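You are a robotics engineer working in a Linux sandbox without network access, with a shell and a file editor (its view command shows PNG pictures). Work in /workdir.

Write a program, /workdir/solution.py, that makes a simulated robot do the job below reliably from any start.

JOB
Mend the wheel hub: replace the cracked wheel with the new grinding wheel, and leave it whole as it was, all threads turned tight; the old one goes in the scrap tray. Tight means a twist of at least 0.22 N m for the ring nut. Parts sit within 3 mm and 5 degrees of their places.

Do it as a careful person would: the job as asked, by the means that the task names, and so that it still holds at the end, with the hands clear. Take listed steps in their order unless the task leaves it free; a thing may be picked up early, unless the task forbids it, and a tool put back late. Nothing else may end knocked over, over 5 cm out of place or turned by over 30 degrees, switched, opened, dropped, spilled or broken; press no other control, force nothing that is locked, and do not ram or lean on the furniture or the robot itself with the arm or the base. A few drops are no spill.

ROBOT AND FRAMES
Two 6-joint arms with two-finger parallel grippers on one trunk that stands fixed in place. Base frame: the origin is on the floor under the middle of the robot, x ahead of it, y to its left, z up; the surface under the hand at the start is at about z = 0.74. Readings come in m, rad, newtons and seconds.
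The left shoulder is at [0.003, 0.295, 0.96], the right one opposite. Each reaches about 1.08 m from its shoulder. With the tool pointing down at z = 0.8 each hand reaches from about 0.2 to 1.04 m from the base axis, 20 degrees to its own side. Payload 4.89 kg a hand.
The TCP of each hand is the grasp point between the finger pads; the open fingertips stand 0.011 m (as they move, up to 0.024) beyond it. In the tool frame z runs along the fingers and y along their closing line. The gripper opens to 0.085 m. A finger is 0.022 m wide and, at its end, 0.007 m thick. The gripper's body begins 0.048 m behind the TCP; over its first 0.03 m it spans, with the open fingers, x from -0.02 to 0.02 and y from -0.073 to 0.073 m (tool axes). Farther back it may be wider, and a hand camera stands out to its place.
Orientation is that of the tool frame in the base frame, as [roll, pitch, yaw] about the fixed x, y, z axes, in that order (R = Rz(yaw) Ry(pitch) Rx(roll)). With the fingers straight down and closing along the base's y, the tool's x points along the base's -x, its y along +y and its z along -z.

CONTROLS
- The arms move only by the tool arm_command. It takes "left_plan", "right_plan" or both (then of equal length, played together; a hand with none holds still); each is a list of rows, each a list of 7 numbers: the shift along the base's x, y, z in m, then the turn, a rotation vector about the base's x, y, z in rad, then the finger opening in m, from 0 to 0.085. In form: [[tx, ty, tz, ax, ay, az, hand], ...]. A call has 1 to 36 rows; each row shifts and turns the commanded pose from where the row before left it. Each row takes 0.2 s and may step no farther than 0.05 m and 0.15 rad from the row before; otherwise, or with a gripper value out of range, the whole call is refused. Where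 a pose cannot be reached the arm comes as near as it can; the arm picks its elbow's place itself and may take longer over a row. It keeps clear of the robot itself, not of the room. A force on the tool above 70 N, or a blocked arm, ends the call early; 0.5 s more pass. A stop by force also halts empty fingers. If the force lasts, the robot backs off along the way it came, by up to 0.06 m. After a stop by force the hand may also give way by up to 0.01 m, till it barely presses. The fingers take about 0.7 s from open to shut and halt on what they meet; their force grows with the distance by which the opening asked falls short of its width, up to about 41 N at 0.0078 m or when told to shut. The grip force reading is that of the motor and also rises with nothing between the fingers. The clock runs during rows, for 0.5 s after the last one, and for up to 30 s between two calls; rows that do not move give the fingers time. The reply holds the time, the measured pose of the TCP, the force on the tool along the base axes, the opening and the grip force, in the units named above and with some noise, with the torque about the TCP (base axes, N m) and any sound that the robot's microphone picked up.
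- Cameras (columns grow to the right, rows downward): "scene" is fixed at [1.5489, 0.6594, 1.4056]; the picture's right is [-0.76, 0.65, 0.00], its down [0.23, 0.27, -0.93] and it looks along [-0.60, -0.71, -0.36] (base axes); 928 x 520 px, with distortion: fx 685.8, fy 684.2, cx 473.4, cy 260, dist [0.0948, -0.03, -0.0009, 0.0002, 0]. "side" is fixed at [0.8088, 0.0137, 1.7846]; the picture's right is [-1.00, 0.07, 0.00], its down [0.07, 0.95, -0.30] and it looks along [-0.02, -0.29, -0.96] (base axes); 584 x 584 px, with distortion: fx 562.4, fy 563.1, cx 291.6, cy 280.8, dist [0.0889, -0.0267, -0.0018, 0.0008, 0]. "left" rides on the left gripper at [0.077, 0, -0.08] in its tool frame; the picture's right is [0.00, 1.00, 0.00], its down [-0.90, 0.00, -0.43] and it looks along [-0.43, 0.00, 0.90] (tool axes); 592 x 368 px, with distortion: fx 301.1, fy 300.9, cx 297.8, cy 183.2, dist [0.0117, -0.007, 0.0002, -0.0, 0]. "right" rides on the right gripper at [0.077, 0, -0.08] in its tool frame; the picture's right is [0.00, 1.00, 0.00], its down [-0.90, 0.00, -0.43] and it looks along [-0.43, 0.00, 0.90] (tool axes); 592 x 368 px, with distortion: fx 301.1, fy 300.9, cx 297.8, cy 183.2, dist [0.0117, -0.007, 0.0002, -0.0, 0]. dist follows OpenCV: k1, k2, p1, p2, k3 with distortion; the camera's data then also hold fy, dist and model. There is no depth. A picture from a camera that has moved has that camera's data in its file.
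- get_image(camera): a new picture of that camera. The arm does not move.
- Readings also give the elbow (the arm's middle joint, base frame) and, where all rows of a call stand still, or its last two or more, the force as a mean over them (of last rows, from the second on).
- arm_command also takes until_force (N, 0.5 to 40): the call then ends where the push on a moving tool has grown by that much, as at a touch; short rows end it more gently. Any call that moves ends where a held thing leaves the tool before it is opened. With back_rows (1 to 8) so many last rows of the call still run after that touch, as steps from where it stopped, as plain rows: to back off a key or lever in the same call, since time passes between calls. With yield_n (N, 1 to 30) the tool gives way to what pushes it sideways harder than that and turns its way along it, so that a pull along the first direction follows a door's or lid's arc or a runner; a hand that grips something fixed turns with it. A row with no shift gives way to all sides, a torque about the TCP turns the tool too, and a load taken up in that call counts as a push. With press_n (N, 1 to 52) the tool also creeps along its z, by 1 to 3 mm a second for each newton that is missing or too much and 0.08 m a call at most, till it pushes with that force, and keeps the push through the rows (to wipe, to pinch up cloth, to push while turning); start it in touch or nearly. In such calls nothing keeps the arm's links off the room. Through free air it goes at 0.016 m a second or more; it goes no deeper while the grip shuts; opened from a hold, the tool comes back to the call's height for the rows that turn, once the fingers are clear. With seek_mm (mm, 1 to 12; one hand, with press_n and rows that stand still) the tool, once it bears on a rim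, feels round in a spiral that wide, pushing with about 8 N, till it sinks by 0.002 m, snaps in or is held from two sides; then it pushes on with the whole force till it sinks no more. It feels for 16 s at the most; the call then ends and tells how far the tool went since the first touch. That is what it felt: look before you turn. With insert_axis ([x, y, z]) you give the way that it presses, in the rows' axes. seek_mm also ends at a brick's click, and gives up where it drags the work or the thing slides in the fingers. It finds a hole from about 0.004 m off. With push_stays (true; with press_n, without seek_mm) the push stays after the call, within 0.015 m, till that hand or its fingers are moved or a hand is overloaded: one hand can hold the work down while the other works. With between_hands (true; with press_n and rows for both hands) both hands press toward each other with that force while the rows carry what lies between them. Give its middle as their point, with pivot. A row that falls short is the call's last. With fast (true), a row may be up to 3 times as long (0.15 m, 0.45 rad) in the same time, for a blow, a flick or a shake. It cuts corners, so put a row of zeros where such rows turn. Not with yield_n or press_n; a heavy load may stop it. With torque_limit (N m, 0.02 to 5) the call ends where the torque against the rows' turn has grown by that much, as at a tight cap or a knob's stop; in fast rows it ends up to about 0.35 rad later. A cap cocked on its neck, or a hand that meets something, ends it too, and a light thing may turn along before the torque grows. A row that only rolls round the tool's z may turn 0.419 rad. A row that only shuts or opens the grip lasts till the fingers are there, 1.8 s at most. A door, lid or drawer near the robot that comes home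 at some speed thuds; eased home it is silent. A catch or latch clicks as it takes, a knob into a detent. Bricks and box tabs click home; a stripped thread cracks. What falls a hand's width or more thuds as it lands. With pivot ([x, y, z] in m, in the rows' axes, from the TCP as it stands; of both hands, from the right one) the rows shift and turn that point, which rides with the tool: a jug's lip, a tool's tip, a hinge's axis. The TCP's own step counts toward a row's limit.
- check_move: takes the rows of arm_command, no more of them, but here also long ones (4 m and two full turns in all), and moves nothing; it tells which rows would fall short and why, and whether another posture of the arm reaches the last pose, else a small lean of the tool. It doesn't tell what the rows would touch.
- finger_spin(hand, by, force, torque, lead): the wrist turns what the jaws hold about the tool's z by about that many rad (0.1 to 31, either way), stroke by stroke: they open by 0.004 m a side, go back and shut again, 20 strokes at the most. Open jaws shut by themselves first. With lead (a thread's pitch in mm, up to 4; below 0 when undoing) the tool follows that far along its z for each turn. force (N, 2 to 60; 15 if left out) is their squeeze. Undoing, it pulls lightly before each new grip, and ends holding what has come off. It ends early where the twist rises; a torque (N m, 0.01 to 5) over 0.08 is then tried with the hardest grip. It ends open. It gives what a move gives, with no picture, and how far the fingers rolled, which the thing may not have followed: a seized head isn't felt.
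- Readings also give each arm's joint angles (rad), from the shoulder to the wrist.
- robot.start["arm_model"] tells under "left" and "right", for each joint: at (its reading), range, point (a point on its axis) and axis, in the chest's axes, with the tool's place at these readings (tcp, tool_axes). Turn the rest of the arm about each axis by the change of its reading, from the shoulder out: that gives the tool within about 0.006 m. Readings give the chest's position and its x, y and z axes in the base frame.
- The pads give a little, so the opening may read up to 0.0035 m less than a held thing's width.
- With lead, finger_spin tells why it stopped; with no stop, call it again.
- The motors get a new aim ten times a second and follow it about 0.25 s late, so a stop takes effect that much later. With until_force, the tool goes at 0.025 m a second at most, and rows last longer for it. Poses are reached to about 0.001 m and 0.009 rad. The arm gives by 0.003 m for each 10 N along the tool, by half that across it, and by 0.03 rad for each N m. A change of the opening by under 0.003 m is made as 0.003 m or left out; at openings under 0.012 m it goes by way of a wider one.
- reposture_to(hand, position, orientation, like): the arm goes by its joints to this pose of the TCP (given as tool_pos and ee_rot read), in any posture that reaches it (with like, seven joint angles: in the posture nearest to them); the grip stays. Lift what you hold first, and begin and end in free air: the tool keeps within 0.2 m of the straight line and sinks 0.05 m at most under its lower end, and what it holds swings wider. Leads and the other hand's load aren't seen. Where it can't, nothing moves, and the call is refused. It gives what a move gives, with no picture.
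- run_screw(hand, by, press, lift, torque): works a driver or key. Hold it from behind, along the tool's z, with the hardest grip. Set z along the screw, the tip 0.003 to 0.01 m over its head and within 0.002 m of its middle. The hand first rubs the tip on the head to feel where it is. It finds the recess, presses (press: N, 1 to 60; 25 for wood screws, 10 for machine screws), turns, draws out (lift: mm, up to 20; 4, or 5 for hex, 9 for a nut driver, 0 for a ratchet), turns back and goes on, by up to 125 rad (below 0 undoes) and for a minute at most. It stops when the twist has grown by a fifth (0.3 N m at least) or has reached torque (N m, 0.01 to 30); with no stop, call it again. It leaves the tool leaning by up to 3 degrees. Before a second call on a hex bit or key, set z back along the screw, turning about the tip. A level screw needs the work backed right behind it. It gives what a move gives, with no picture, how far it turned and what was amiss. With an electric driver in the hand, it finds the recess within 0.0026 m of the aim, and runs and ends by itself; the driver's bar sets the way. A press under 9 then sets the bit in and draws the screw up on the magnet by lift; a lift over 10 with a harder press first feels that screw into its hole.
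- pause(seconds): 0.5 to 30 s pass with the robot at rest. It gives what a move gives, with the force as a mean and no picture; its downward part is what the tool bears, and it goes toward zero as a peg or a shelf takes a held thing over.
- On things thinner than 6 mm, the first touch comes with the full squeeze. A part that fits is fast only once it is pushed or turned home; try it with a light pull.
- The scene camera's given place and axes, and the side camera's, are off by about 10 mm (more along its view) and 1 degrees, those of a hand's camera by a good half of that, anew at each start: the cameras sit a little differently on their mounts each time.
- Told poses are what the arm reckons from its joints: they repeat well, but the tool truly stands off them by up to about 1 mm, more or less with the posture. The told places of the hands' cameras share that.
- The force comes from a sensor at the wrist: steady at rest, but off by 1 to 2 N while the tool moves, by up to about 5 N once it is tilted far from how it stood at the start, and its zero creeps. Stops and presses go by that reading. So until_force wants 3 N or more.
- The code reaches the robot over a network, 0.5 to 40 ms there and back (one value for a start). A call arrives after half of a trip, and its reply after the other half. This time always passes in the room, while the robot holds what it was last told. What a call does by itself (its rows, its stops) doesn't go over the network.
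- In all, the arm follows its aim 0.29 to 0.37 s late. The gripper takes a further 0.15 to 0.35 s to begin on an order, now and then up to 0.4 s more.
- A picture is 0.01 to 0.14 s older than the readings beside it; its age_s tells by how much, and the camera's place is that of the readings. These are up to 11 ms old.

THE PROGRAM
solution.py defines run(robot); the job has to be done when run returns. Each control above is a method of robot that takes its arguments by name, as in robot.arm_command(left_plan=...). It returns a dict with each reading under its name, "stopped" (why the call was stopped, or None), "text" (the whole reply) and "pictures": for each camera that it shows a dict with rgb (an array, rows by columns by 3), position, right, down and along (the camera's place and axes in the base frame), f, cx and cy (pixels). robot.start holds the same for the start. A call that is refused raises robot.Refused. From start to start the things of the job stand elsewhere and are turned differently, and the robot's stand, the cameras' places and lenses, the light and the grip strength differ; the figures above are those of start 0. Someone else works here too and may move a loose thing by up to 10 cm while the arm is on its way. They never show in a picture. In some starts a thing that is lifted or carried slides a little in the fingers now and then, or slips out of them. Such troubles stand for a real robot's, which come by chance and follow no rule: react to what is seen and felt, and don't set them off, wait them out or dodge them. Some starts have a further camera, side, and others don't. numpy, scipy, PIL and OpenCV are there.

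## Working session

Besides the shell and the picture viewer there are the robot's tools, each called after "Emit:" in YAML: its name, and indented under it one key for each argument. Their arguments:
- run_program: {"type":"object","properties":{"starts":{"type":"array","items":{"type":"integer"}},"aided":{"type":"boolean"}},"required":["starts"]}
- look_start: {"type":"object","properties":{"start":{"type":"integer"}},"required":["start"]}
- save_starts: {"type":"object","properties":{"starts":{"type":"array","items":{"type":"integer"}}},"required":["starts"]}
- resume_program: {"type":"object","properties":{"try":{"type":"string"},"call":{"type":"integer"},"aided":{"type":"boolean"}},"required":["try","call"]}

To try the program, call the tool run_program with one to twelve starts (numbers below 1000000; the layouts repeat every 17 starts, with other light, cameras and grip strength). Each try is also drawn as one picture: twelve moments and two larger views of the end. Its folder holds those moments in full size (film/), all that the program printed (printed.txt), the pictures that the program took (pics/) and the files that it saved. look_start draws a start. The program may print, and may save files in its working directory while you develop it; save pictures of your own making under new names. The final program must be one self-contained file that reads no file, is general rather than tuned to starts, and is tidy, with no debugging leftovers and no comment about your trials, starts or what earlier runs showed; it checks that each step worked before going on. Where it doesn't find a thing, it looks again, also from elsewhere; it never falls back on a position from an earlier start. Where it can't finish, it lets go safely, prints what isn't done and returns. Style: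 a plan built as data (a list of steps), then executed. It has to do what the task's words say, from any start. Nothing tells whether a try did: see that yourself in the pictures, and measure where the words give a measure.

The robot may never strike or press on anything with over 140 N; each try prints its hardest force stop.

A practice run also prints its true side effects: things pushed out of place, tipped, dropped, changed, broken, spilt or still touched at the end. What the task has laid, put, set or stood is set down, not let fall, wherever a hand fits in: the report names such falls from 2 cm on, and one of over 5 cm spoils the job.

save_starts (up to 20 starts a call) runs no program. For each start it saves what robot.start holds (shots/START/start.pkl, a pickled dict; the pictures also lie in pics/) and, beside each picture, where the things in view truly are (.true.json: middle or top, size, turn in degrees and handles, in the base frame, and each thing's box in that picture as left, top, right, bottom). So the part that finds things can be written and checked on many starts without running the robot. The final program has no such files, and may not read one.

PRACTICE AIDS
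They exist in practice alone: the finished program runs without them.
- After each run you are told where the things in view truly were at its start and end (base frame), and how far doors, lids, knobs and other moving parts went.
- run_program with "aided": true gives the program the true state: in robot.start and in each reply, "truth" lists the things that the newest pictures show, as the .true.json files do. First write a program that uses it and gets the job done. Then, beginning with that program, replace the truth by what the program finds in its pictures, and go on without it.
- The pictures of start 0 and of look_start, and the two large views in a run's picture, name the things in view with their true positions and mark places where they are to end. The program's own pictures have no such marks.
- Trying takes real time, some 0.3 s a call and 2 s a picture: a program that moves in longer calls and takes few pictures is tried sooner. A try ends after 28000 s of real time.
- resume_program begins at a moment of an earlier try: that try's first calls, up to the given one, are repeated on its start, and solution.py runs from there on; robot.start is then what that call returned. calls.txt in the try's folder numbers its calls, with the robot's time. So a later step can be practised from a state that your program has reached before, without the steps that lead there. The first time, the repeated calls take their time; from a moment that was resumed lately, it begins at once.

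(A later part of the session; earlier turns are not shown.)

```bash
cd /workdir && ls runs | tail -8; awk '/== put the washer on/,/== start the nut/' runs/021_start3/log.txt | cut -c1-260 | head -70; cat dev/sum.py; cat dev/off.py
```

```text
017_start13
018_start13
019_start13
020_start13
021_start1
021_start10
021_start14
021_start3
== put the washer on
389.2 open<locate<pick_up                p=[0.8056 0.2539 0.8672] F=[-0.1, -0.1, -0.6] Tz=0.0 w=0.0847   
393.1 travel<hop<locate                  p=[ 0.5651 -0.1034  0.8597] F=[0.0, 0.6, 0.1] Tz=-0.01 w=0.0847   
LOOK 14 locate
   T grinding  [0.806, 0.254, 0.817] t0; outer fla [0.807, 0.255, 0.834] t0; thrust wa [0.565, -0.103, 0.743] t0; ring nut [0.497, -0.043, 0.747] t0; nose cap [0.441, 0.024, 0.748] t0; cracked w [0.647, 0.082, 0.751] t0; scrap tra [0.629, 0.078, 0.752] t0
   search [(0.87, array([ 0.5647, -0.1034,  0.74  ])), (0.11, array([ 0.582 , -0.0921,  0.74  ]))]
   fit [array([ 0.5649, -0.1033,  0.74  ]), array([0., 0.]), array([0., 0., 0., 0., 0., 0.]), np.float64(0.9065)]
394.5 open<pick_up<<lambda>              p=[ 0.5652 -0.1034  0.8597] F=[0.0, 0.9, 0.1] Tz=-0.01 w=0.0699   
395.8 travel<go<hop                      p=[ 0.5642 -0.1032  0.8007] F=[-0.6, -0.2, -0.1] Tz=-0.01 w=0.0699   
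396.8 travel<go<settle                   p=[ 0.5655 -0.1036  0.8006] F=[-0.7, 0.5, -0.3] Tz=0.0 w=0.0699   
397.9 travel<go<settle                   p=[ 0.5643 -0.1033  0.8004] F=[-0.2, 0.4, -1.3] Tz=-0.02 w=0.0699   
398.9 travel<go<settle                   p=[ 0.5655 -0.1033  0.8004] F=[-0.4, 0.8, -0.2] Tz=-0.01 w=0.0699   
401.2 feel<reach_down<pick_up            p=[ 0.565  -0.1031  0.762 ] F=[-0.8, 0.3, 1.4] Tz=0.01 w=0.0699  {'until_force': 8} 
402.2 travel<go<settle                   p=[ 0.5639 -0.1028  0.7622] F=[-0.3, 0.8, -0.3] Tz=0.0 w=0.0699   
403.3 travel<go<settle                   p=[ 0.565  -0.1033  0.7619] F=[-1.6, 0.3, 1.9] Tz=0.02 w=0.0703   
405.2 open<grasp<pick_up                 p=[ 0.5659 -0.1036  0.7695] F=[-2.5, 3.1, 16.3] Tz=-0.03 w=0.0   
407.4 open<locate<pick_up                p=[ 0.566  -0.1035  0.7692] F=[-0.1, 0.3, -0.4] Tz=-0.01 w=0.0851   
408.9 travel<go<hop                      p=[ 0.5638 -0.1031  0.8519] F=[-0.5, 0.4, -0.8] Tz=-0.02 w=0.0851   
409.9 travel<go<hop                      p=[ 0.5651 -0.1033  0.8604] F=[0.0, 0.1, -0.8] Tz=-0.01 w=0.0851   
LOOK 15 locate
   T grinding  [0.806, 0.254, 0.817] t0; outer fla [0.807, 0.255, 0.834] t0; thrust wa [0.533, -0.116, 0.743] t0; ring nut [0.497, -0.043, 0.747] t0; nose cap [0.441, 0.024, 0.748] t0; cracked w [0.647, 0.082, 0.751] t0; scrap tra [0.629, 0.078, 0.752] t0
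   search [(0.17, array([ 0.5436, -0.1213,  0.74  ])), (0.05, array([ 0.5509, -0.0906,  0.74  ]))]
411.7 travel<go<hop                      p=[ 0.5648 -0.1033  0.9997] F=[0.3, 0.7, -0.8] Tz=-0.01 w=0.0851   
LOOK 16 locate
   T grinding  [0.806, 0.254, 0.817] t0; outer fla [0.807, 0.255, 0.834] t0; thrust wa [0.533, -0.116, 0.743] t0; ring nut [0.497, -0.043, 0.747] t0; nose cap [0.441, 0.024, 0.748] t0; cracked w [0.647, 0.082, 0.751] t0; scrap tra [0.629, 0.078, 0.752] t0
   search [(0.91, array([ 0.5322, -0.116 ,  0.74  ])), (0.04, array([ 0.5569, -0.0993,  0.74  ]))]
   search [(0.88, array([ 0.5316, -0.118 ,  0.758 ]))]
   search [(0.37, array([ 0.5322, -0.1233,  0.824 ]))]
416.1 travel<hop<confirm                 p=[ 0.5315 -0.1171  0.8603] F=[0.6, 0.3, 0.3] Tz=0.0 w=0.0851   
LOOK 17 confirm
   T grinding  [0.806, 0.254, 0.817] t0; outer fla [0.807, 0.255, 0.834] t0; thrust wa [0.533, -0.116, 0.743] t0; ring nut [0.497, -0.043, 0.747] t0; nose cap [0.441, 0.024, 0.748] t0; cracked w [0.647, 0.082, 0.751] t0; scrap tra [0.629, 0.078, 0.752] t0
   search [(0.9, array([ 0.5329, -0.1166,  0.74  ]))]
419.1 travel<go<hop                      p=[ 0.5327 -0.1166  0.8605] F=[-0.6, 0.3, 0.0] Tz=-0.01 w=0.0851   
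LOOK 18 confirm
   T grinding  [0.806, 0.254, 0.817] t0; outer fla [0.807, 0.255, 0.834] t0; thrust wa [0.533, -0.116, 0.743] t0; ring nut [0.497, -0.043, 0.747] t0; nose cap [0.441, 0.024, 0.748] t0; cracked w [0.647, 0.082, 0.751] t0; scrap tra [0.629, 0.078, 0.752] t0
   search [(0.88, array([ 0.5329, -0.116 ,  0.74  ]))]
   fit [array([ 0.5327, -0.1163,  0.7399]), array([0., 0.]), array([0., 0., 0., 0., 0., 0.]), np.float64(0.8719)]
420.6 open<pick_up<<lambda>              p=[ 0.5327 -0.1166  0.8605] F=[-0.4, 0.2, 0.2] Tz=0.0 w=0.0703   
421.8 travel<go<hop                      p=[ 0.5329 -0.1166  0.7995] F=[-0.2, 0.3, 0.2] Tz=0.0 w=0.0703   
424.1 feel<reach_down<pick_up            p=[ 0.5328 -0.1167  0.7625] F=[-0.6, -0.1, -0.6] Tz=0.0 w=0.0703  {'until_force': 8} 
425.1 travel<go<settle                   p=[ 0.5332 -0.1158  0.7612] F=[-0.6, -0.5, -0.6] Tz=-0.01 w=0.0703   
426.2 travel<go<settle                   p=[ 0.532  -0.1167  0.7613] F=[-0.5, 0.3, -0.7] Tz=-0.01 w=0.0703   
427.2 travel<go<settle                   p=[ 0.5332 -0.116   0.7624] F=[0.2, -0.2, -0.3] Tz=0.0 w=0.0703   
429.1 open<grasp<pick_up                 p=[ 0.5331 -0.116   0.7624] F=[-0.2, -0.3, -0.5] Tz=-0.01 w=0.0521   
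435.2 travel<carry<bring_to_spindle      p=[0.8067 0.2541 0.9167] F=[-0.7, 0.5, -2.0] Tz=-0.03 w=0.0521   
LOOK 19 in_hand
   T grinding  [0.806, 0.254, 0.817] t0; outer fla [0.807, 0.255, 0.834] t0; thrust wa [0.806, 0.254, 0.897] t1; ring nut [0.497, -0.043, 0.747] t0; nose cap [0.441, 0.024, 0.748] t0; cracked w [0.647, 0.082, 0.751] t0; scrap tra [0.629, 0.078, 0.752] t0
   fit [array([0.8073, 0.2551, 0.8936]), array([0., 0.]), array([0., 0., 0., 0., 0., 0.]), np.float64(0.6543)]
436.6 travel<go<settle                   p=[0.8067 0.254  0.9164] F=[-0.9, 0.4, -1.6] Tz=0.0 w=0.0521   
437.6 travel<go<settle                   p=[0.8059 0.2552 0.9173] F=[0.2, 0.7, -0.9] Tz=0.0 w=0.0521   
438.7 travel<go<settle                   p=[0.8064 0.2541 0.9161] F=[-0.3, 0.7, -1.1] Tz=0.0 w=0.0521   
443.1 feel<feel_to<lower_onto_spindle    p=[0.8066 0.2539 0.8672] F=[-0.1, -0.4, 0.6] Tz=-0.01 w=0.0521 STOP {'until_force': 4} 
444.5 open<refit<g                       p=[0.8066 0.2539 0.8672] F=[-0.2, -0.6, 0.0] Tz=-0.01 w=0.0699   
445.8 travel<go<hop                      p=[0.8058 0.2554 0.912 ] F=[-0.1, 0.0, -1.5] Tz=-0.02 w=0.0699   
447.2 open<push_home<refit               p=[0.8059 0.2554 0.9119] F=[0.1, 0.4, -1.5] Tz=-0.01 w=0.0308   
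450.3 feel<feel_to<push_home             p=[0.806  0.2551 0.8734] F=[-0.5, 0.0, 0.4] Tz=-0.01 w=0.0308 STOP {'until_force': 4} 
== start the nut
import sys,re,glob
for d in sorted(sum([glob.glob(f'/workdir/runs/{a}*') for a in sys.argv[1:]],[])):
    L=open(d+'/log.txt').read().split('\n'); print('##',d[14:])
    step=''
    for l in L:
        if l.startswith('=='): step=l[3:]
        m=re.match(r'([\d.]+) (\S+)\s+p=(\[.*?\]) F=(\[.*?\]) Tz=(\S+) w=(\S+) (STOP)?',l)
        if m:
            who=m[2]; F=eval(m[4]); extra=re.findall(r"\['.*",l); extra=extra[0] if extra else ''
            exp=any(k in who for k in('set_aside','lower_onto','push_home','nut_is_caught','tighten_nut<g','feel<feel_to<scrap'))
            if 'seek' in l: print('  ',step,'SEEK',m[1],re.findall(r'touch: (\[.*?\])',l),re.findall(r"seek_mm': (\d+)",l))
            elif m[7] and not exp or 'thud' in extra or 'crack' in extra or 'short' in extra or 'reach' in extra or max(map(abs,F))>12 and 'press' not in who: print('  ',step,l[:125],extra[:200])
        if 'Trouble' in l or 'Error' in l: print('  ',l[:200])
import sys,json,glob,time,pickle,os
import numpy as np, cv2
from PIL import Image
np.set_printoptions(precision=4,suppress=True,linewidth=200)
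import types
S=types.ModuleType('S'); sys.modules['S']=S
exec(''.join(open(f).read() for f in sorted(glob.glob('/workdir/src/[a-e]_*.py'))),S.__dict__)
from S import *
def load(f):
    d=json.load(open(f[:-4]+'.json')); d['rgb']=np.array(Image.open(f).convert('RGB')); return d
def draw(v,shape,foot,lean=(0,0),sc=2,crop=None,img=None):
    im=img if img is not None else cv2.resize(np.clip(v.soft*1.3*(0.6+0.4*v.clear[...,None]),0,255).astype(np.uint8),None,fx=sc,fy=sc,interpolation=cv2.INTER_CUBIC)
    _,px,_,sh=outline(v,shape,np.array(foot),48,turn([*lean,0]))
    for p in px[sh]: cv2.circle(im,tuple(np.rint((p+.5)*sc-.5).astype(int)),1,(0,255,0),-1)
    if crop:
        c=px.mean(0)*sc; im=np.pad(im,((crop,crop),(crop,crop),(0,0)))[int(c[1])+crop//2:int(c[1])+crop//2+crop,int(c[0])+crop//2:int(c[0])+crop//2+crop]
    return np.ascontiguousarray(im)
def save(ims,cols):
    h=max(i.shape[0] for i in ims); w=max(i.shape[1] for i in ims); rows=-(-len(ims)//cols)
    M=np.zeros((rows*h,cols*w,3),np.uint8)
    for k,i in enumerate(ims): M[k//cols*h:k//cols*h+i.shape[0],k%cols*w:k%cols*w+i.shape[1]]=i
    Image.fromarray(M).save('/tmp/m.png')
def truth(f):
    T=json.load(open(f)); T=T['things'] if isinstance(T,dict) else T
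    return {t['name']:t for t in T}
class Rb: pass
_st=pickle.load(open('/workdir/shots/0/start.pkl','rb'))
def getlook(f):
    d=pickle.load(open(f,'rb')); r=Rb(); r.start=_st; h=Hand(r,d['side']); h.reply=d['reply']; h.mount=d['mount']; h.camera_place,h.camera_axes=d['cam']
    T=d['truth'] or []; T=T['things'] if isinstance(T,dict) else T
    return h,h.view(d['picture']),{t['name']:t for t in T},d
NAMES={'outer flange':FLANGE,'thrust washer':WASHER,'ring nut':NUT,'nose cap':CAP}
```

Emit:
run_program:
  starts: [0,2,4,5,6,7,8,9,11,12,15,16]
  aided: true

```text
start 0: the program ran to its end; ended at 641 s after 329 calls; force stops 0; side effects: none; picture: runs/022_start0/film.png
truly, at the start (base frame, m): grinding wheel middle [1.09, -0.28, 0.807], turned -180.0 degrees; outer flange middle [0.85, -0.29, 0.834], turned -180.0 degrees; thrust washer middle [0.85, -0.29, 0.847], turned -180.0 degrees; ring nut middle [0.85, -0.29, 0.857], turned 180.0 degrees; nose cap middle [0.85, -0.29, 0.873], turned -180.0 degrees; cracked wheel middle [0.85, -0.29, 0.817], turned 180.0 degrees; hub tray top [0.6, -0.29, 0.744], turned -180.0 degrees; scrap tray middle [0.6, -0.29, 0.752], turned -180.0 degrees
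truly, at the end (base frame, m): grinding wheel middle [0.85, -0.291, 0.817], turned 165.0 degrees; outer flange middle [0.849, -0.29, 0.834], turned 179.0 degrees; thrust washer middle [0.85, -0.29, 0.847], turned 179.0 degrees; ring nut middle [0.85, -0.29, 0.857], turned 108.0 degrees; nose cap middle [0.85, -0.29, 0.873], turned 180.0 degrees; cracked wheel middle [0.615, -0.299, 0.751], turned -164.0 degrees; hub tray top [0.6, -0.29, 0.744], turned 180.0 degrees; scrap tray middle [0.6, -0.29, 0.752], turned 180.0 degrees; leaflet middle [0.784, -0.525, 0.873], turned -177.0 degrees
Done: find the hub.
Done: measure the hub.
Done: find the new wheel, the tray and room on the bench.
Done: take the cap off.
Done: unscrew the nut.
Done: take the washer off.
Done: take the flange off.
Done: lay the cracked wheel in the scrap tray.
Done: fetch the new wheel.
Done: put the new wheel on.
Done: put the flange on.
Done: put the washer on.
Done: start the nut.
The nut holds a twist of 0.40 N m.
Done: tighten the nut.
Done: push the cap on.
Done: check the hub and the tray.

start 2: the program ran to its end; ended at 334 s after 169 calls; force stops 0; side effects: hub wheel is still touched; picture: runs/022_start2/film.png
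truly, at the start (base frame, m): grinding wheel middle [1.04, -0.23, 0.807], turned -180.0 degrees; outer flange middle [0.8, -0.24, 0.834], turned -180.0 degrees; thrust washer middle [0.8, -0.24, 0.847], turned -180.0 degrees; ring nut middle [0.8, -0.24, 0.857], turned 180.0 degrees; nose cap middle [0.8, -0.24, 0.873], turned -180.0 degrees; cracked wheel middle [0.8, -0.24, 0.817], turned 180.0 degrees; hub tray top [0.55, -0.24, 0.744], turned -180.0 degrees
truly, at the end (base frame, m): grinding wheel middle [0.8, -0.24, 0.819], turned 134.0 degrees; outer flange middle [0.306, -0.183, 0.75], turned 179.0 degrees; thrust washer middle [0.386, -0.318, 0.743], turned 180.0 degrees; ring nut middle [0.383, -0.23, 0.747], turned 102.0 degrees; nose cap middle [0.385, -0.141, 0.748], turned 180.0 degrees; cracked wheel middle [0.565, -0.249, 0.751], turned -168.0 degrees; hub tray top [0.55, -0.24, 0.744], turned 180.0 degrees; leaflet middle [0.869, -0.487, 0.873], turned -179.0 degrees; scrap tray middle [0.55, -0.24, 0.752], turned 180.0 degrees
Done: find the hub.
Done: measure the hub.
Done: find the new wheel, the tray and room on the bench.
Done: take the cap off.
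Done: unscrew the nut.
Done: take the washer off.
Done: take the flange off.
Done: lay the cracked wheel in the scrap tray.
Done: fetch the new wheel.
Couldn't put the new wheel on: a pose is out of reach.
Not done: put the new wheel on; put the flange on; put the washer on; start the nut; tighten the nut; push the cap on; check the hub and the tray.

start 4: the program ran to its end; ended at 637 s after 319 calls; force stops 0; side effects: none; picture: runs/022_start4/film.png
truly, at the start (base frame, m): grinding wheel middle [1.04, -0.23, 0.807], turned -180.0 degrees; outer flange middle [0.8, -0.24, 0.834], turned -180.0 degrees; thrust washer middle [0.8, -0.24, 0.847], turned -180.0 degrees; ring nut middle [0.8, -0.24, 0.857], turned 180.0 degrees; nose cap middle [0.8, -0.24, 0.873], turned -180.0 degrees; cracked wheel middle [0.8, -0.24, 0.817], turned 180.0 degrees; hub tray top [0.55, -0.24, 0.744], turned -180.0 degrees; scrap tray middle [0.55, -0.24, 0.752], turned -180.0 degrees
truly, at the end (base frame, m): grinding wheel middle [0.8, -0.24, 0.817], turned 171.0 degrees; outer flange middle [0.8, -0.24, 0.834], turned 178.0 degrees; thrust washer middle [0.8, -0.239, 0.847], turned 180.0 degrees; ring nut middle [0.8, -0.24, 0.857], turned 104.0 degrees; nose cap middle [0.8, -0.24, 0.873], turned 180.0 degrees; cracked wheel middle [0.564, -0.247, 0.751], turned -169.0 degrees; hub tray top [0.55, -0.24, 0.744], turned 180.0 degrees; scrap tray middle [0.55, -0.24, 0.752], turned 180.0 degrees; leaflet middle [0.84, -0.503, 0.873], turned -173.0 degrees
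Done: find the hub.
Done: measure the hub.
Done: find the new wheel, the tray and room on the bench.
Done: take the cap off.
Done: unscrew the nut.
Done: take the washer off.
Done: take the flange off.
Done: lay the cracked wheel in the scrap tray.
Done: fetch the new wheel.
Done: put the new wheel on.
Done: put the flange on.
The washer slipped out of the fingers; looking for it.
Done: put the washer on.
Done: start the nut.
The nut holds a twist of 0.40 N m.
Done: tighten the nut.
Done: push the cap on.
Done: check the hub and the tray.

start 5: the program ran to its end; ended at 641 s after 316 calls; force stops 0; side effects: none; picture: runs/022_start5/film.png
truly, at the start (base frame, m): grinding wheel middle [1.04, -0.23, 0.807], turned -180.0 degrees; outer flange middle [0.8, -0.24, 0.834], turned -180.0 degrees; thrust washer middle [0.8, -0.24, 0.847], turned -180.0 degrees; ring nut middle [0.8, -0.24, 0.857], turned -180.0 degrees; nose cap middle [0.8, -0.24, 0.873], turned -180.0 degrees; cracked wheel middle [0.8, -0.24, 0.817], turned -180.0 degrees; hub tray top [0.55, -0.24, 0.744], turned -180.0 degrees; leaflet middle [0.758, -0.491, 0.873], turned 175.0 degrees; scrap tray middle [0.55, -0.24, 0.752], turned -180.0 degrees
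truly, at the end (base frame, m): grinding wheel middle [0.8, -0.24, 0.817], turned 171.0 degrees; outer flange middle [0.8, -0.24, 0.834], turned 179.0 degrees; thrust washer middle [0.8, -0.24, 0.847], turned 176.0 degrees; ring nut middle [0.8, -0.24, 0.857], turned 116.0 degrees; nose cap middle [0.8, -0.24, 0.873], turned 179.0 degrees; cracked wheel middle [0.564, -0.246, 0.751], turned -170.0 degrees; hub tray top [0.55, -0.24, 0.744], turned -180.0 degrees; scrap tray middle [0.55, -0.24, 0.752], turned -180.0 degrees; leaflet middle [0.758, -0.491, 0.873], turned 175.0 degrees
Done: find the hub.
Done: measure the hub.
Done: find the new wheel, the tray and room on the bench.
Done: take the cap off.
Done: unscrew the nut.
Done: take the washer off.
Done: take the flange off.
Done: lay the cracked wheel in the scrap tray.
Done: fetch the new wheel.
Done: put the new wheel on.
Done: put the flange on.
Done: put the washer on.
Done: start the nut.
The nut holds a twist of 0.39 N m.
Done: tighten the nut.
Done: push the cap on.
Done: check the hub and the tray.

start 6: the program ran to its end; ended at 790 s after 354 calls; force stops 0; side effects: none; picture: runs/022_start6/film.png
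truly, at the start (base frame, m): grinding wheel middle [1.04, -0.33, 0.807], turned -180.0 degrees; outer flange middle [0.8, -0.34, 0.834], turned -180.0 degrees; thrust washer middle [0.8, -0.34, 0.847], turned -180.0 degrees; ring nut middle [0.8, -0.34, 0.857], turned -180.0 degrees; nose cap middle [0.8, -0.34, 0.873], turned -180.0 degrees; cracked wheel middle [0.8, -0.34, 0.817], turned -180.0 degrees; hub tray top [0.55, -0.34, 0.744], turned -180.0 degrees; scrap tray middle [0.55, -0.34, 0.752], turned -180.0 degrees
truly, at the end (base frame, m): grinding wheel middle [0.8, -0.34, 0.817], turned 170.0 degrees; outer flange middle [0.8, -0.34, 0.834], turned 176.0 degrees; thrust washer middle [0.801, -0.339, 0.847], turned 167.0 degrees; ring nut middle [0.8, -0.34, 0.857], turned 110.0 degrees; nose cap middle [0.8, -0.34, 0.873], turned 179.0 degrees; cracked wheel middle [0.566, -0.347, 0.751], turned -163.0 degrees; hub tray top [0.55, -0.34, 0.744], turned -180.0 degrees; scrap tray middle [0.55, -0.34, 0.752], turned -180.0 degrees; leaflet middle [0.863, -0.591, 0.873], turned -173.0 degrees
Done: find the hub.
Done: measure the hub.
Done: find the new wheel, the tray and room on the bench.
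Done: take the cap off.
Done: unscrew the nut.
Done: take the washer off.
Done: take the flange off.
Done: lay the cracked wheel in the scrap tray.
Done: fetch the new wheel.
Done: put the new wheel on.
Done: put the flange on.
The washer slipped out of the fingers; looking for it.
Done: put the washer on.
Done: start the nut.
The nut holds a twist of 0.42 N m.
Done: tighten the nut.
Done: push the cap on.
Done: check the hub and the tray.

start 7: the program ran to its end; ended at 618 s after 302 calls; force stops 0; side effects: none; picture: runs/022_start7/film.png
truly, at the start (base frame, m): grinding wheel middle [1.09, -0.28, 0.807], turned -180.0 degrees; outer flange middle [0.85, -0.29, 0.834], turned -180.0 degrees; thrust washer middle [0.85, -0.29, 0.847], turned -180.0 degrees; ring nut middle [0.85, -0.29, 0.857], turned -180.0 degrees; nose cap middle [0.85, -0.29, 0.873], turned -180.0 degrees; cracked wheel middle [0.85, -0.29, 0.817], turned -180.0 degrees; hub tray top [0.6, -0.29, 0.744], turned -180.0 degrees; leaflet middle [0.825, -0.533, 0.873], turned -176.0 degrees; scrap tray middle [0.6, -0.29, 0.752], turned -180.0 degrees
truly, at the end (base frame, m): grinding wheel middle [0.85, -0.29, 0.817], turned 162.0 degrees; outer flange middle [0.85, -0.289, 0.834], turned 180.0 degrees; thrust washer middle [0.85, -0.289, 0.847], turned 180.0 degrees; ring nut middle [0.85, -0.29, 0.857], turned 111.0 degrees; nose cap middle [0.85, -0.29, 0.873], turned 163.0 degrees; cracked wheel middle [0.619, -0.3, 0.751], turned -164.0 degrees; hub tray top [0.6, -0.29, 0.744], turned -180.0 degrees; scrap tray middle [0.6, -0.29, 0.752], turned -180.0 degrees; leaflet middle [0.825, -0.533, 0.873], turned -176.0 degrees
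Done: find the hub.
Done: measure the hub.
Done: find the new wheel, the tray and room on the bench.
Done: take the cap off.
Done: unscrew the nut.
Done: take the washer off.
Done: take the flange off.
Done: lay the cracked wheel in the scrap tray.
Done: fetch the new wheel.
Done: put the new wheel on.
Done: put the flange on.
Done: put the washer on.
Done: start the nut.
The nut holds a twist of 0.39 N m.
Done: tighten the nut.
Done: push the cap on.
Done: check the hub and the tray.

start 8: the program ran to its end; ended at 668 s after 345 calls; force stops 1, the hardest at 70 N; side effects: none; picture: runs/022_start8/film.png
truly, at the start (base frame, m): grinding wheel middle [1.09, -0.28, 0.807], turned -180.0 degrees; outer flange middle [0.85, -0.29, 0.834], turned -180.0 degrees; thrust washer middle [0.85, -0.29, 0.847], turned -180.0 degrees; ring nut middle [0.85, -0.29, 0.857], turned -180.0 degrees; nose cap middle [0.85, -0.29, 0.873], turned -180.0 degrees; cracked wheel middle [0.85, -0.29, 0.817], turned -180.0 degrees; hub tray top [0.6, -0.29, 0.744], turned -180.0 degrees; scrap tray middle [0.6, -0.29, 0.752], turned -180.0 degrees; leaflet middle [0.749, -0.518, 0.873], turned -178.0 degrees
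truly, at the end (base frame, m): grinding wheel middle [0.85, -0.29, 0.817], turned 159.0 degrees; outer flange middle [0.85, -0.29, 0.834], turned 180.0 degrees; thrust washer middle [0.851, -0.289, 0.847], turned 180.0 degrees; ring nut middle [0.85, -0.29, 0.857], turned 110.0 degrees; nose cap middle [0.85, -0.29, 0.873], turned 179.0 degrees; cracked wheel middle [0.62, -0.301, 0.751], turned -164.0 degrees; hub tray top [0.6, -0.29, 0.744], turned -180.0 degrees; scrap tray middle [0.6, -0.29, 0.752], turned -180.0 degrees; leaflet middle [0.749, -0.518, 0.873], turned -178.0 degrees
Done: find the hub.
Done: measure the hub.
Done: find the new wheel, the tray and room on the bench.
Done: take the cap off.
Done: unscrew the nut.
Done: take the washer off.
Done: take the flange off.
Done: lay the cracked wheel in the scrap tray.
Done: fetch the new wheel.
Done: put the new wheel on.
Done: put the flange on.
Done: put the washer on.
Done: start the nut.
The nut holds a twist of 0.42 N m.
Done: tighten the nut.
Done: push the cap on.
Done: check the hub and the tray.

start 9: the program ran to its end; ended at 613 s after 323 calls; force stops 0; side effects: none; picture: runs/022_start9/film.png
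truly, at the start (base frame, m): grinding wheel middle [1.04, -0.23, 0.807], turned -180.0 degrees; outer flange middle [0.8, -0.24, 0.834], turned -180.0 degrees; thrust washer middle [0.8, -0.24, 0.847], turned -180.0 degrees; ring nut middle [0.8, -0.24, 0.857], turned -180.0 degrees; nose cap middle [0.8, -0.24, 0.873], turned -180.0 degrees; cracked wheel middle [0.8, -0.24, 0.817], turned -180.0 degrees; hub tray top [0.55, -0.24, 0.744], turned -180.0 degrees; scrap tray middle [0.55, -0.24, 0.752], turned -180.0 degrees
truly, at the end (base frame, m): grinding wheel middle [0.8, -0.24, 0.817], turned 172.0 degrees; outer flange middle [0.8, -0.239, 0.834], turned -180.0 degrees; thrust washer middle [0.801, -0.24, 0.847], turned 180.0 degrees; ring nut middle [0.8, -0.24, 0.857], turned 108.0 degrees; nose cap middle [0.8, -0.24, 0.873], turned -179.0 degrees; cracked wheel middle [0.564, -0.247, 0.751], turned -170.0 degrees; hub tray top [0.55, -0.24, 0.744], turned -180.0 degrees; scrap tray middle [0.55, -0.24, 0.752], turned -180.0 degrees; leaflet middle [0.848, -0.487, 0.873], turned -180.0 degrees
Done: find the hub.
Done: measure the hub.
Done: find the new wheel, the tray and room on the bench.
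Done: take the cap off.
Done: unscrew the nut.
Done: take the washer off.
Done: take the flange off.
Done: lay the cracked wheel in the scrap tray.
Done: fetch the new wheel.
Done: put the new wheel on.
Done: put the flange on.
Done: put the washer on.
Done: start the nut.
The nut holds a twist of 0.40 N m.
Done: tighten the nut.
Done: push the cap on.
Done: check the hub and the tray.

start 11: the program ran to its end; ended at 609 s after 310 calls; force stops 0; side effects: none; picture: runs/022_start11/film.png
truly, at the start (base frame, m): grinding wheel middle [1.09, -0.28, 0.807], turned -180.0 degrees; outer flange middle [0.85, -0.29, 0.834], turned -180.0 degrees; thrust washer middle [0.85, -0.29, 0.847], turned -180.0 degrees; ring nut middle [0.85, -0.29, 0.857], turned 180.0 degrees; nose cap middle [0.85, -0.29, 0.873], turned -180.0 degrees; cracked wheel middle [0.85, -0.29, 0.817], turned 180.0 degrees; hub tray top [0.6, -0.29, 0.744], turned -180.0 degrees; scrap tray middle [0.6, -0.29, 0.752], turned -180.0 degrees
truly, at the end (base frame, m): grinding wheel middle [0.85, -0.29, 0.817], turned 161.0 degrees; outer flange middle [0.85, -0.29, 0.834], turned -179.0 degrees; thrust washer middle [0.85, -0.29, 0.847], turned 180.0 degrees; ring nut middle [0.85, -0.29, 0.857], turned 104.0 degrees; nose cap middle [0.85, -0.29, 0.873], turned -180.0 degrees; cracked wheel middle [0.614, -0.298, 0.751], turned -166.0 degrees; hub tray top [0.6, -0.29, 0.744], turned 180.0 degrees; scrap tray middle [0.6, -0.29, 0.752], turned 180.0 degrees; leaflet middle [0.885, -0.55, 0.873], turned -179.0 degrees
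Done: find the hub.
Done: measure the hub.
Done: find the new wheel, the tray and room on the bench.
Done: take the cap off.
Done: unscrew the nut.
Done: take the washer off.
Done: take the flange off.
Done: lay the cracked wheel in the scrap tray.
Done: fetch the new wheel.
Done: put the new wheel on.
Done: put the flange on.
Done: put the washer on.
Done: start the nut.
The nut holds a twist of 0.79 N m.
Done: tighten the nut.
Done: push the cap on.
Done: check the hub and the tray.

start 12: the program ran to its end; ended at 495 s after 253 calls; force stops 1, the hardest at 70 N; side effects: none; picture: runs/022_start12/film.png
truly, at the start (base frame, m): grinding wheel middle [1.04, -0.28, 0.807], turned -180.0 degrees; outer flange middle [0.8, -0.29, 0.834], turned -180.0 degrees; thrust washer middle [0.8, -0.29, 0.847], turned -180.0 degrees; ring nut middle [0.8, -0.29, 0.857], turned 180.0 degrees; nose cap middle [0.8, -0.29, 0.873], turned -180.0 degrees; cracked wheel middle [0.8, -0.29, 0.817], turned 180.0 degrees; hub tray top [0.55, -0.29, 0.744], turned -180.0 degrees; scrap tray middle [0.55, -0.29, 0.752], turned -180.0 degrees
truly, at the end (base frame, m): grinding wheel middle [0.8, -0.29, 0.817], turned 168.0 degrees; outer flange middle [0.8, -0.29, 0.834], turned 179.0 degrees; thrust washer middle [0.324, -0.358, 0.743], turned 179.0 degrees; ring nut middle [0.381, -0.279, 0.747], turned 108.0 degrees; nose cap middle [0.381, -0.19, 0.748], turned 180.0 degrees; cracked wheel middle [0.566, -0.299, 0.751], turned -164.0 degrees; hub tray top [0.55, -0.29, 0.744], turned 180.0 degrees; scrap tray middle [0.55, -0.29, 0.752], turned 180.0 degrees
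Done: find the hub.
Done: measure the hub.
Done: find the new wheel, the tray and room on the bench.
Done: take the cap off.
The nut slipped out of the fingers; looking for it.
Done: unscrew the nut.
Done: take the washer off.
Done: take the flange off.
Done: lay the cracked wheel in the scrap tray.
Done: fetch the new wheel.
Done: put the new wheel on.
Done: put the flange on.
Couldn't put the washer on: the washer can't be picked up.
Not done: put the washer on; start the nut; tighten the nut; push the cap on; check the hub and the tray.

start 15: the program ran to its end; ended at 638 s after 313 calls; force stops 0; side effects: none; picture: runs/022_start15/film.png
truly, at the start (base frame, m): grinding wheel middle [0.969, 0.431, 0.807], turned -135.0 degrees; outer flange middle [0.806, 0.255, 0.834], turned -135.0 degrees; thrust washer middle [0.806, 0.255, 0.847], turned -135.0 degrees; ring nut middle [0.806, 0.255, 0.857], turned -135.0 degrees; nose cap middle [0.806, 0.255, 0.873], turned -135.0 degrees; cracked wheel middle [0.806, 0.255, 0.817], turned -135.0 degrees; hub tray top [0.629, 0.078, 0.744], turned -135.0 degrees; scrap tray middle [0.629, 0.078, 0.752], turned -135.0 degrees
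truly, at the end (base frame, m): grinding wheel middle [0.807, 0.255, 0.817], turned -147.0 degrees; outer flange middle [0.806, 0.254, 0.834], turned -135.0 degrees; thrust washer middle [0.806, 0.254, 0.847], turned -135.0 degrees; ring nut middle [0.806, 0.255, 0.857], turned -175.0 degrees; nose cap middle [0.806, 0.255, 0.873], turned -135.0 degrees; cracked wheel middle [0.648, 0.082, 0.751], turned -118.0 degrees; hub tray top [0.629, 0.078, 0.744], turned -135.0 degrees; scrap tray middle [0.629, 0.078, 0.752], turned -135.0 degrees; leaflet middle [1.02, 0.099, 0.873], turned -132.0 degrees
Done: find the hub.
Done: measure the hub.
Done: find the new wheel, the tray and room on the bench.
Done: take the cap off.
Done: unscrew the nut.
Done: take the washer off.
Done: take the flange off.
Done: lay the cracked wheel in the scrap tray.
Done: fetch the new wheel.
Done: put the new wheel on.
Done: put the flange on.
Done: put the washer on.
Done: start the nut.
The nut holds a twist of 0.40 N m.
Done: tighten the nut.
Done: push the cap on.
Done: check the hub and the tray.

start 16: the program ran to its end; ended at 265 s after 128 calls; force stops 0; side effects: none; picture: runs/022_start16/film.png
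truly, at the start (base frame, m): grinding wheel middle [1.04, -0.28, 0.807], turned -180.0 degrees; outer flange middle [0.8, -0.29, 0.834], turned -180.0 degrees; thrust washer middle [0.8, -0.29, 0.847], turned -180.0 degrees; ring nut middle [0.8, -0.29, 0.857], turned -180.0 degrees; nose cap middle [0.8, -0.29, 0.873], turned -180.0 degrees; cracked wheel middle [0.8, -0.29, 0.817], turned -180.0 degrees; hub tray top [0.55, -0.29, 0.744], turned -180.0 degrees; scrap tray middle [0.55, -0.29, 0.752], turned -180.0 degrees
truly, at the end (base frame, m): grinding wheel middle [1.04, -0.28, 0.807], turned -180.0 degrees; outer flange middle [0.306, -0.232, 0.75], turned 180.0 degrees; thrust washer middle [0.386, -0.375, 0.743], turned 180.0 degrees; ring nut middle [0.386, -0.283, 0.747], turned 108.0 degrees; nose cap middle [0.385, -0.191, 0.748], turned -179.0 degrees; cracked wheel middle [0.8, -0.29, 0.817], turned -180.0 degrees; hub tray top [0.55, -0.29, 0.744], turned -180.0 degrees; scrap tray middle [0.55, -0.29, 0.752], turned -180.0 degrees; leaflet middle [0.882, -0.529, 0.873], turned 175.0 degrees
Done: find the hub.
Done: measure the hub.
Done: find the new wheel, the tray and room on the bench.
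Done: take the cap off.
Done: unscrew the nut.
Done: take the washer off.
Done: take the flange off.
Couldn't lay the cracked wheel in the scrap tray: a pose is out of reach.
Not done: lay the cracked wheel in the scrap tray; fetch the new wheel; put the new wheel on; put the flange on; put the washer on; start the nut; tighten the nut; push the cap on; check the hub and the tray.
```

```bash
cd /workdir && python3 dev/sum.py 022 | cut -c1-330
```

```text
## 022_start0
   put the new wheel on SEEK 354.1 ['[-0.0028, -0.0034, -0.0004]'] ['4']
## 022_start11
   put the new wheel on SEEK 327.3 ['[-0.001, 0.0006, -0.0315]'] ['4']
   put the flange on 366.0 open<grasp<pick_up                 p=[ 0.3501 -0.245   0.7712] F=[-4.2, -0.5, 12.3] Tz=0.02 w=0.0439    
   put the washer on SEEK 419.4 ['[0.0015, 0.0003, -0.0177]'] ['4']
## 022_start12
   put the flange on 387.3 open<grasp<pick_up                 p=[ 0.3021 -0.2309  0.7715] F=[-3.2, -1.3, 12.1] Tz=0.03 w=0.0439    
   put the flange on SEEK 409.7 ['[-0.0008, 0.0, -0.0004]'] ['4']
   put the washer on 436.0 open<grasp<pick_up                 p=[ 0.3833 -0.366   0.7646] F=[0.5, -0.7, -0.2] Tz=0.01 w=0.004 STOP  ['stops so far ['stops so far: 1, the hardest at 70 N', 'stopped in row 1 (right hand): the force on the tool passed its limit at 70 N (the readings are from after the stop); the commanded pose is n
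       raise Trouble(f"the {part.name} can't be picked up")
   <run_path>.Trouble: the washer can't be picked up
## 022_start15
   put the new wheel on SEEK 336.1 ['[-0.0021, -0.0012, -0.0311]'] ['4']
   put the washer on SEEK 445.8 ['[-0.0002, -0.0004, -0.0009]'] ['4']
## 022_start16
       raise Trouble("a pose is out of reach")
   <run_path>.Trouble: a pose is out of reach
   lay the cracked wheel in the scrap tray 256.8 feel<let_go<run                    p=[ 0.7336 -0.2247  0.8204] F=[0.0, -9.8, -10.6] Tz=0.32 w=0.0476 STOP {'until_force 
## 022_start2
   put the new wheel on SEEK 323.1 ['[-0.001, 0.0005, -0.0301]'] ['4']
       raise Trouble("a pose is out of reach")
   <run_path>.Trouble: a pose is out of reach
   put the new wheel on 330.7 open<let_go<run                    p=[ 0.7395 -0.1853  0.8171] F=[26.8, 4.3, -14.4] Tz=-1.14 w=0.046    
   put the new wheel on 332.3 feel<let_go<run                    p=[ 0.7931 -0.198   0.7989] F=[-51.8, -37.9, 216.5] Tz=1.73 w=0.0556 STOP {'until_fo 
   put the new wheel on 333.0 feel<feel_to<let_go                p=[ 0.8134 -0.1943  0.8085] F=[-48.0, -17.9, -25.6] Tz=4.88 w=0.0488 STOP {'until_fo ['right hand out of reach, approached as far as the arm can: row 1 (row 1: joint 5 at its end (1 is at the shoulder); short by 0.01 m and 0.0 rad)', 'stops so far: 1']
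## 022_start4
   put the new wheel on SEEK 336.3 ['[-0.0029, 0.0016, -0.0324]'] ['4']
   put the washer on SEEK 456.1 ['[0.0015, 0.0006, -0.0001]'] ['4']
## 022_start5
   put the new wheel on SEEK 326.2 ['[-0.0018, 0.0019, -0.0338]'] ['4']
## 022_start6
   put the new wheel on SEEK 347.5 ['[-0.0009, 0.0045, -0.0226]'] ['4']
   put the new wheel on SEEK 354.9 ['[-0.0007, -0.0006, -0.0003]'] ['6']
   put the new wheel on SEEK 373.3 ['[-0.0045, -0.0047, -0.0008]'] ['9']
   put the new wheel on SEEK 386.4 ['[-0.0007, -0.0003, 0.0004]'] ['12']
   put the new wheel on SEEK 409.5 ['[-0.0021, 0.005, -0.0448]'] ['4']
   put the new wheel on SEEK 417.9 ['[-0.0012, -0.0008, -0.0004]'] ['6']
   put the new wheel on SEEK 436.3 ['[-0.0037, -0.0034, -0.0017]'] ['9']
   put the new wheel on SEEK 454.7 ['[-0.0028, -0.0029, -0.002]'] ['12']
   put the washer on SEEK 584.6 ['[0.0015, 0.0007, -0.0005]'] ['4']
## 022_start7
   put the new wheel on SEEK 330.6 ['[-0.0008, -0.0004, -0.0296]'] ['4']
## 022_start8
   put the new wheel on SEEK 354.5 ['[0.0008, 0.0011, -0.0015]'] ['4']
   put the washer on 435.2 open<grasp<pick_up                 p=[ 0.4352 -0.3695  0.7641] F=[-0.6, -0.5, 2.0] Tz=0.01 w=0.0 STOP  ['stops so far:  ['stops so far: 1, the hardest at 70 N', 'stopped in row 1 (right hand): the force on the tool passed its limit at 70 N (the readings are from after the stop); the commanded pose is n
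   put the washer on SEEK 480.4 ['[0.0016, 0.0006, -0.0003]'] ['4']
## 022_start9
   put the new wheel on SEEK 329.4 ['[-0.0012, -0.0005, -0.0297]'] ['4']
   put the flange on SEEK 388.2 ['[0.0012, 0.0003, -0.0005]'] ['4']
```

```bash
cd /workdir && awk '/== fetch the new wheel/,0' runs/022_start2/log.txt | grep -v '^   T' | cut -c1-420 | head -60
```

```text
== fetch the new wheel
285.8 open<fetch_new_wheel<g             p=[ 0.5076 -0.2184  0.9306] F=[-0.6, -0.3, -1.2] Tz=0.11 w=0.0356   
  WAY reach the new wheel -34.0 (8,) 0.013
289.4 travel<go<fetch_new_wheel          p=[ 0.8823 -0.1302  0.961 ] F=[-2.9, 0.2, -2.9] Tz=0.32 w=0.0356   
LOOK 10 fetch_new_wheel
   search [(0.86, array([ 1.0375, -0.2291,  0.8   ]))]
   fit [array([ 1.0383, -0.2289,  0.8   ]), array([0., 0.]), array([0., 0., 0., 0., 0., 0.]), np.float64(0.9595)]
291.2 travel<go<fetch_new_wheel          p=[ 0.9428 -0.1703  0.9   ] F=[-2.4, 0.2, -2.9] Tz=0.29 w=0.0356   
LOOK 11 fetch_new_wheel
   search [(0.84, array([ 1.0383, -0.2289,  0.8   ]))]
   fit [array([ 1.0384, -0.229 ,  0.8   ]), array([0., 0.]), array([0., 0., 0., 0., 0., 0.]), np.float64(0.9364)]
   fit [array([ 1.0383, -0.229 ,  0.8   ]), array([0., 0.]), array([0., 0., 0., 0., 0., 0.]), np.float64(0.9438)]
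292.6 travel<go<settle                   p=[ 0.9427 -0.1702  0.9001] F=[-2.7, 0.2, -2.8] Tz=0.3 w=0.0356   
296.6 feel<<genexpr><fetch_new_wheel     p=[ 0.9428 -0.1702  0.8186] F=[-2.7, 0.5, -3.0] Tz=0.3 w=0.0356  {'until_force': 8} 
298.3 feel<<genexpr><fetch_new_wheel     p=[ 0.9604 -0.181   0.8159] F=[-3.0, 0.6, -3.2] Tz=0.26 w=0.0356  {'until_force': 8} 
299.9 feel<<genexpr><fetch_new_wheel     p=[ 0.9785 -0.192   0.8132] F=[-3.0, 0.3, -3.3] Tz=0.33 w=0.0356  {'until_force': 8} 
301.1 open<fetch_new_wheel<g             p=[ 0.9785 -0.1919  0.8128] F=[-3.6, 0.5, -5.0] Tz=0.3 w=0.0228   
303.1 fetch_new_wheel<g<run              p=[ 0.9794 -0.1919  0.8202] F=[-2.8, 0.2, -2.9] Tz=0.18 w=0.014   
304.0 open<grasp<fetch_new_wheel         p=[ 0.9794 -0.1919  0.8203] F=[-2.8, 0.3, -2.9] Tz=0.18 w=0.014   
306.5 feel<feel_to<lift_wheel            p=[ 0.9791 -0.1921  0.8425] F=[-2.1, 0.5, -7.6] Tz=0.25 w=0.014  {'until_force': 15} 
308.3 travel<go<fetch_new_wheel          p=[ 0.9243 -0.1583  0.9199] F=[-2.7, 0.2, -8.7] Tz=0.31 w=0.014   
== put the new wheel on
310.7 travel<go<mount_new_wheel          p=[ 0.7448 -0.194   0.9277] F=[-3.2, -0.2, -8.7] Tz=0.43 w=0.014   
311.9 travel<go<settle                   p=[ 0.7459 -0.1929  0.9025] F=[-2.8, 0.3, -8.6] Tz=0.34 w=0.014   
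313.0 travel<go<settle                   p=[ 0.7456 -0.1935  0.9021] F=[-2.4, -0.3, -8.9] Tz=0.38 w=0.014   
317.8 feel<feel_to<lower_onto_spindle    p=[ 0.7447 -0.1932  0.8466] F=[-3.2, 0.1, -7.8] Tz=0.41 w=0.014 STOP {'until_force': 4} 
323.1 press<lower_onto_spindle<mount_new_wheel p=[ 0.7443 -0.1921  0.8158] F=[-2.8, 0.1, -7.3] Tz=0.36 w=0.014 STOP {'press_n': 8, 'insert_axis': [0, 0, -1], 'seek_mm': 4} ['the right tool went since the first touch: [-0.001, 0.0005, -0.0301]', 'stopped in row 3 (right hand): it sank and bears again, or is held from two sides; the commanded pose is now the measured one']
325.2 open<mount_new_wheel<g             p=[ 0.7443 -0.192   0.8157] F=[-2.9, 0.4, -3.8] Tz=0.36 w=0.0296   
326.8 feel<mount_new_wheel<g             p=[ 0.7369 -0.187   0.8182] F=[-2.5, 0.2, -3.6] Tz=0.33 w=0.0296  {'until_force': 8} ["right hand out of reach, approached as far as the arm can: row 5 (row 5: the arm would meet the robot's body; short by 0.003 m and 0.035 rad)"]
327.8 feel<mount_new_wheel<g             p=[ 0.7345 -0.1852  0.8183] F=[-2.4, 0.1, -3.1] Tz=0.34 w=0.0296  {'until_force': 8} ["right hand out of reach, approached as far as the arm can: row 2 (row 2: the arm would meet the robot's body; short by 0.003 m and 0.017 rad)"]
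328.7 travel<go<mount_new_wheel          p=[ 0.7344 -0.1851  0.8182] F=[-2.7, 0.1, -3.3] Tz=0.37 w=0.0296   ["right hand out of reach, approached as far as the arm can: row 1 (row 1: the arm would meet the robot's body; short by 0.032 m and 0.052 rad)"]
329.5 travel<go<mount_new_wheel          p=[ 0.7344 -0.1851  0.8183] F=[-2.6, 0.0, -2.9] Tz=0.37 w=0.0296   ["right hand out of reach, approached as far as the arm can: row 1 (row 1: the arm would meet the robot's body; short by 0.032 m and 0.052 rad)"]
Traceback (most recent call last):
  File "solution.py", line 1368, in g
    try: step(job,*a)
         ~~~~^^^^^^^^
  File "solution.py", line 1264, in mount_new_wheel
    hand.go(*way[0])
    ~~~~~~~^^^^^^^^^
  File "solution.py", line 553, in go
    self.travel((place, tool))
    ~~~~~~~~~~~^^^^^^^^^^^^^^^
  File "solution.py", line 550, in travel
    raise Trouble("a pose is out of reach")
<run_path>.Trouble: a pose is out of reach

330.7 open<let_go<run                    p=[ 0.7395 -0.1853  0.8171] F=[26.8, 4.3, -14.4] Tz=-1.14 w=0.046   
332.3 feel<let_go<run                    p=[ 0.7931 -0.198   0.7989] F=[-51.8, -37.9, 216.5] Tz=1.73 w=0.0556 STOP {'until_force': 10} ["right hand out of reach, approached as far as the arm can: row 1 (row 1: the arm would meet the robot's body; short by 0.004 m and 0.0 rad)", 'stops so far: 1', 'stopped in row 1 (right hand): the arm was blocked; the commanded pose is now the measured one']
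333.0 feel<feel_to<let_go                p=[ 0.8134 -0.1943  0.8085] F=[-48.0, -17.9, -25.6] Tz=4.88 w=0.0488 STOP {'until_force': 15} ['right hand out of reach, approached as far as the arm can: row 1 (row 1: joint 5 at its end (1 is at the shoulder); short by 0.01 m and 0.0 rad)', 'stops so far: 1']
```

```bash
cd /workdir && awk '/== lay the cracked/,0' runs/022_start16/log.txt | grep -v '^   T' | cut -c1-420 | head -40
```

```text
== lay the cracked wheel in the scrap tray
235.3 travel<hop<check_tray              p=[ 0.5021 -0.2922  1.0495] F=[0.2, 0.0, 0.1] Tz=-0.02 w=0.0623   
LOOK 7 check_tray
   find_tray [np.float64(0.9958), array([ 0.5501, -0.2897,  0.744 ]), np.float64(0.0)]
  WAY reach the hub's wheel -45.5 () 0.0067
237.3 open<scrap_old_wheel<g             p=[ 0.502  -0.2922  1.0495] F=[0.2, -0.4, 0.1] Tz=-0.01 w=0.0304   
238.6 travel<change_posture<scrap_old_wheel p=[ 0.5001 -0.2979  1.0505] F=[0.1, 0.7, 0.0] Tz=-0.01 w=0.0304   
245.7 travel<scrap_old_wheel<g           p=[ 0.7191 -0.2122  0.8428] F=[-0.9, 1.9, 0.8] Tz=-0.26 w=0.0304   
246.7 travel<go<settle                   p=[ 0.7208 -0.2131  0.8432] F=[-0.9, 1.4, 0.3] Tz=-0.2 w=0.0304   
247.7 travel<go<settle                   p=[ 0.7207 -0.2131  0.843 ] F=[-1.0, 1.4, 0.4] Tz=-0.19 w=0.0304   
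248.7 travel<go<settle                   p=[ 0.7198 -0.2134  0.8441] F=[-0.6, 2.1, 0.8] Tz=-0.29 w=0.0304   
250.4 feel<<genexpr><scrap_old_wheel     p=[ 0.7207 -0.2131  0.8229] F=[-0.6, 1.6, 0.9] Tz=-0.23 w=0.0304  {'until_force': 8} 
252.0 feel<<genexpr><scrap_old_wheel     p=[ 0.7337 -0.2263  0.8208] F=[-1.6, 2.4, 0.7] Tz=-0.25 w=0.0304  {'until_force': 8} 
252.8 feel<<genexpr><scrap_old_wheel     p=[ 0.7336 -0.2262  0.8208] F=[-1.5, 2.2, 0.6] Tz=-0.23 w=0.0304  {'until_force': 8} ["right hand out of reach, approached as far as the arm can: row 1 (row 1: the arm would meet the robot's body; short by 0.004 m and 0.035 rad)"]
253.6 travel<go<settle                   p=[ 0.7336 -0.2262  0.8207] F=[-1.4, 2.2, 0.5] Tz=-0.26 w=0.0304   ["right hand out of reach, approached as far as the arm can: row 1 (row 1: the arm would meet the robot's body; short by 0.011 m and 0.07 rad)"]
254.4 travel<go<settle                   p=[ 0.7336 -0.2261  0.8207] F=[-1.4, 2.2, 0.6] Tz=-0.25 w=0.0304   ["right hand out of reach, approached as far as the arm can: row 1 (row 1: the arm would meet the robot's body; short by 0.011 m and 0.07 rad)"]
Traceback (most recent call last):
  File "solution.py", line 1368, in g
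    try: step(job,*a)
         ~~~~^^^^^^^^
  File "solution.py", line 1185, in scrap_old_wheel
    hand.settle(*way[4])
    ~~~~~~~~~~~^^^^^^^^^
  File "solution.py", line 561, in settle
    self.go(place, tool)
    ~~~~~~~^^^^^^^^^^^^^
  File "solution.py", line 553, in go
    self.travel((place, tool))
    ~~~~~~~~~~~^^^^^^^^^^^^^^^
  File "solution.py", line 550, in travel
    raise Trouble("a pose is out of reach")
<run_path>.Trouble: a pose is out of reach

255.7 open<let_go<run                    p=[ 0.7344 -0.2263  0.8205] F=[2.9, 1.5, -2.6] Tz=-0.38 w=0.0481   
256.8 feel<let_go<run                    p=[ 0.7336 -0.2247  0.8204] F=[0.0, -9.8, -10.6] Tz=0.32 w=0.0476 STOP {'until_force': 10} ["right hand out of reach, approached as far as the arm can: row 3 (row 3: the arm would meet the robot's body; short by 0.004 m and 0.0 rad)"]
264.6 feel<feel_to<let_go                p=[ 0.7303 -0.2232  1.0012] F=[-0.6, 1.5, 0.2] Tz=-0.25 w=0.0483  {'until_force': 15} 
```

```bash
cd /workdir && ls runs/022_start16 | head -30; tail -8 runs/022_start16/calls.txt | cut -c1-400; for s in 0 2 4 5 6 7 8 9 11 12 15 16; do echo $s $(grep "WAY reach the hub" runs/022_start$s/log.txt) $(grep -c "robot's body" runs/022_start$s/log.txt); done; grep -c "robot's body" runs/02[01]*/log.txt
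```

```text
calls.txt
film
film.png
log.txt
look01.pkl
look02.pkl
look03.pkl
look04.pkl
look05.pkl
look06.pkl
look07.pkl
pics
printed.txt
solution.py
121 250.4 s arm_command
122 252.0 s arm_command
123 252.8 s arm_command
124 253.6 s arm_command
125 254.4 s arm_command
126 255.7 s arm_command
127 256.8 s arm_command
128 264.6 s arm_command
0 WAY reach the hub's wheel -45.5 () 0.0095 0
2 WAY reach the hub's wheel -42.5 () 0.0023 6
4 WAY reach the hub's wheel -41.0 () 0.0009 0
5 WAY reach the hub's wheel -41.0 () 0.0019 0
6 WAY reach the hub's wheel -47.0 () 0.0119 0
7 WAY reach the hub's wheel -45.5 () 0.0086 0
8 WAY reach the hub's wheel -45.5 () 0.0094 0
9 WAY reach the hub's wheel -41.0 () 0.0017 0
11 WAY reach the hub's wheel -44.0 () 0.01 0
12 WAY reach the hub's wheel -45.5 () 0.0073 10
15 WAY reach the hub's wheel -47.0 () 0.013 0
16 WAY reach the hub's wheel -45.5 () 0.0067 4
runs/020_start13/log.txt:0
runs/021_start1/log.txt:0
runs/021_start10/log.txt:0
runs/021_start14/log.txt:0
runs/021_start3/log.txt:0
```

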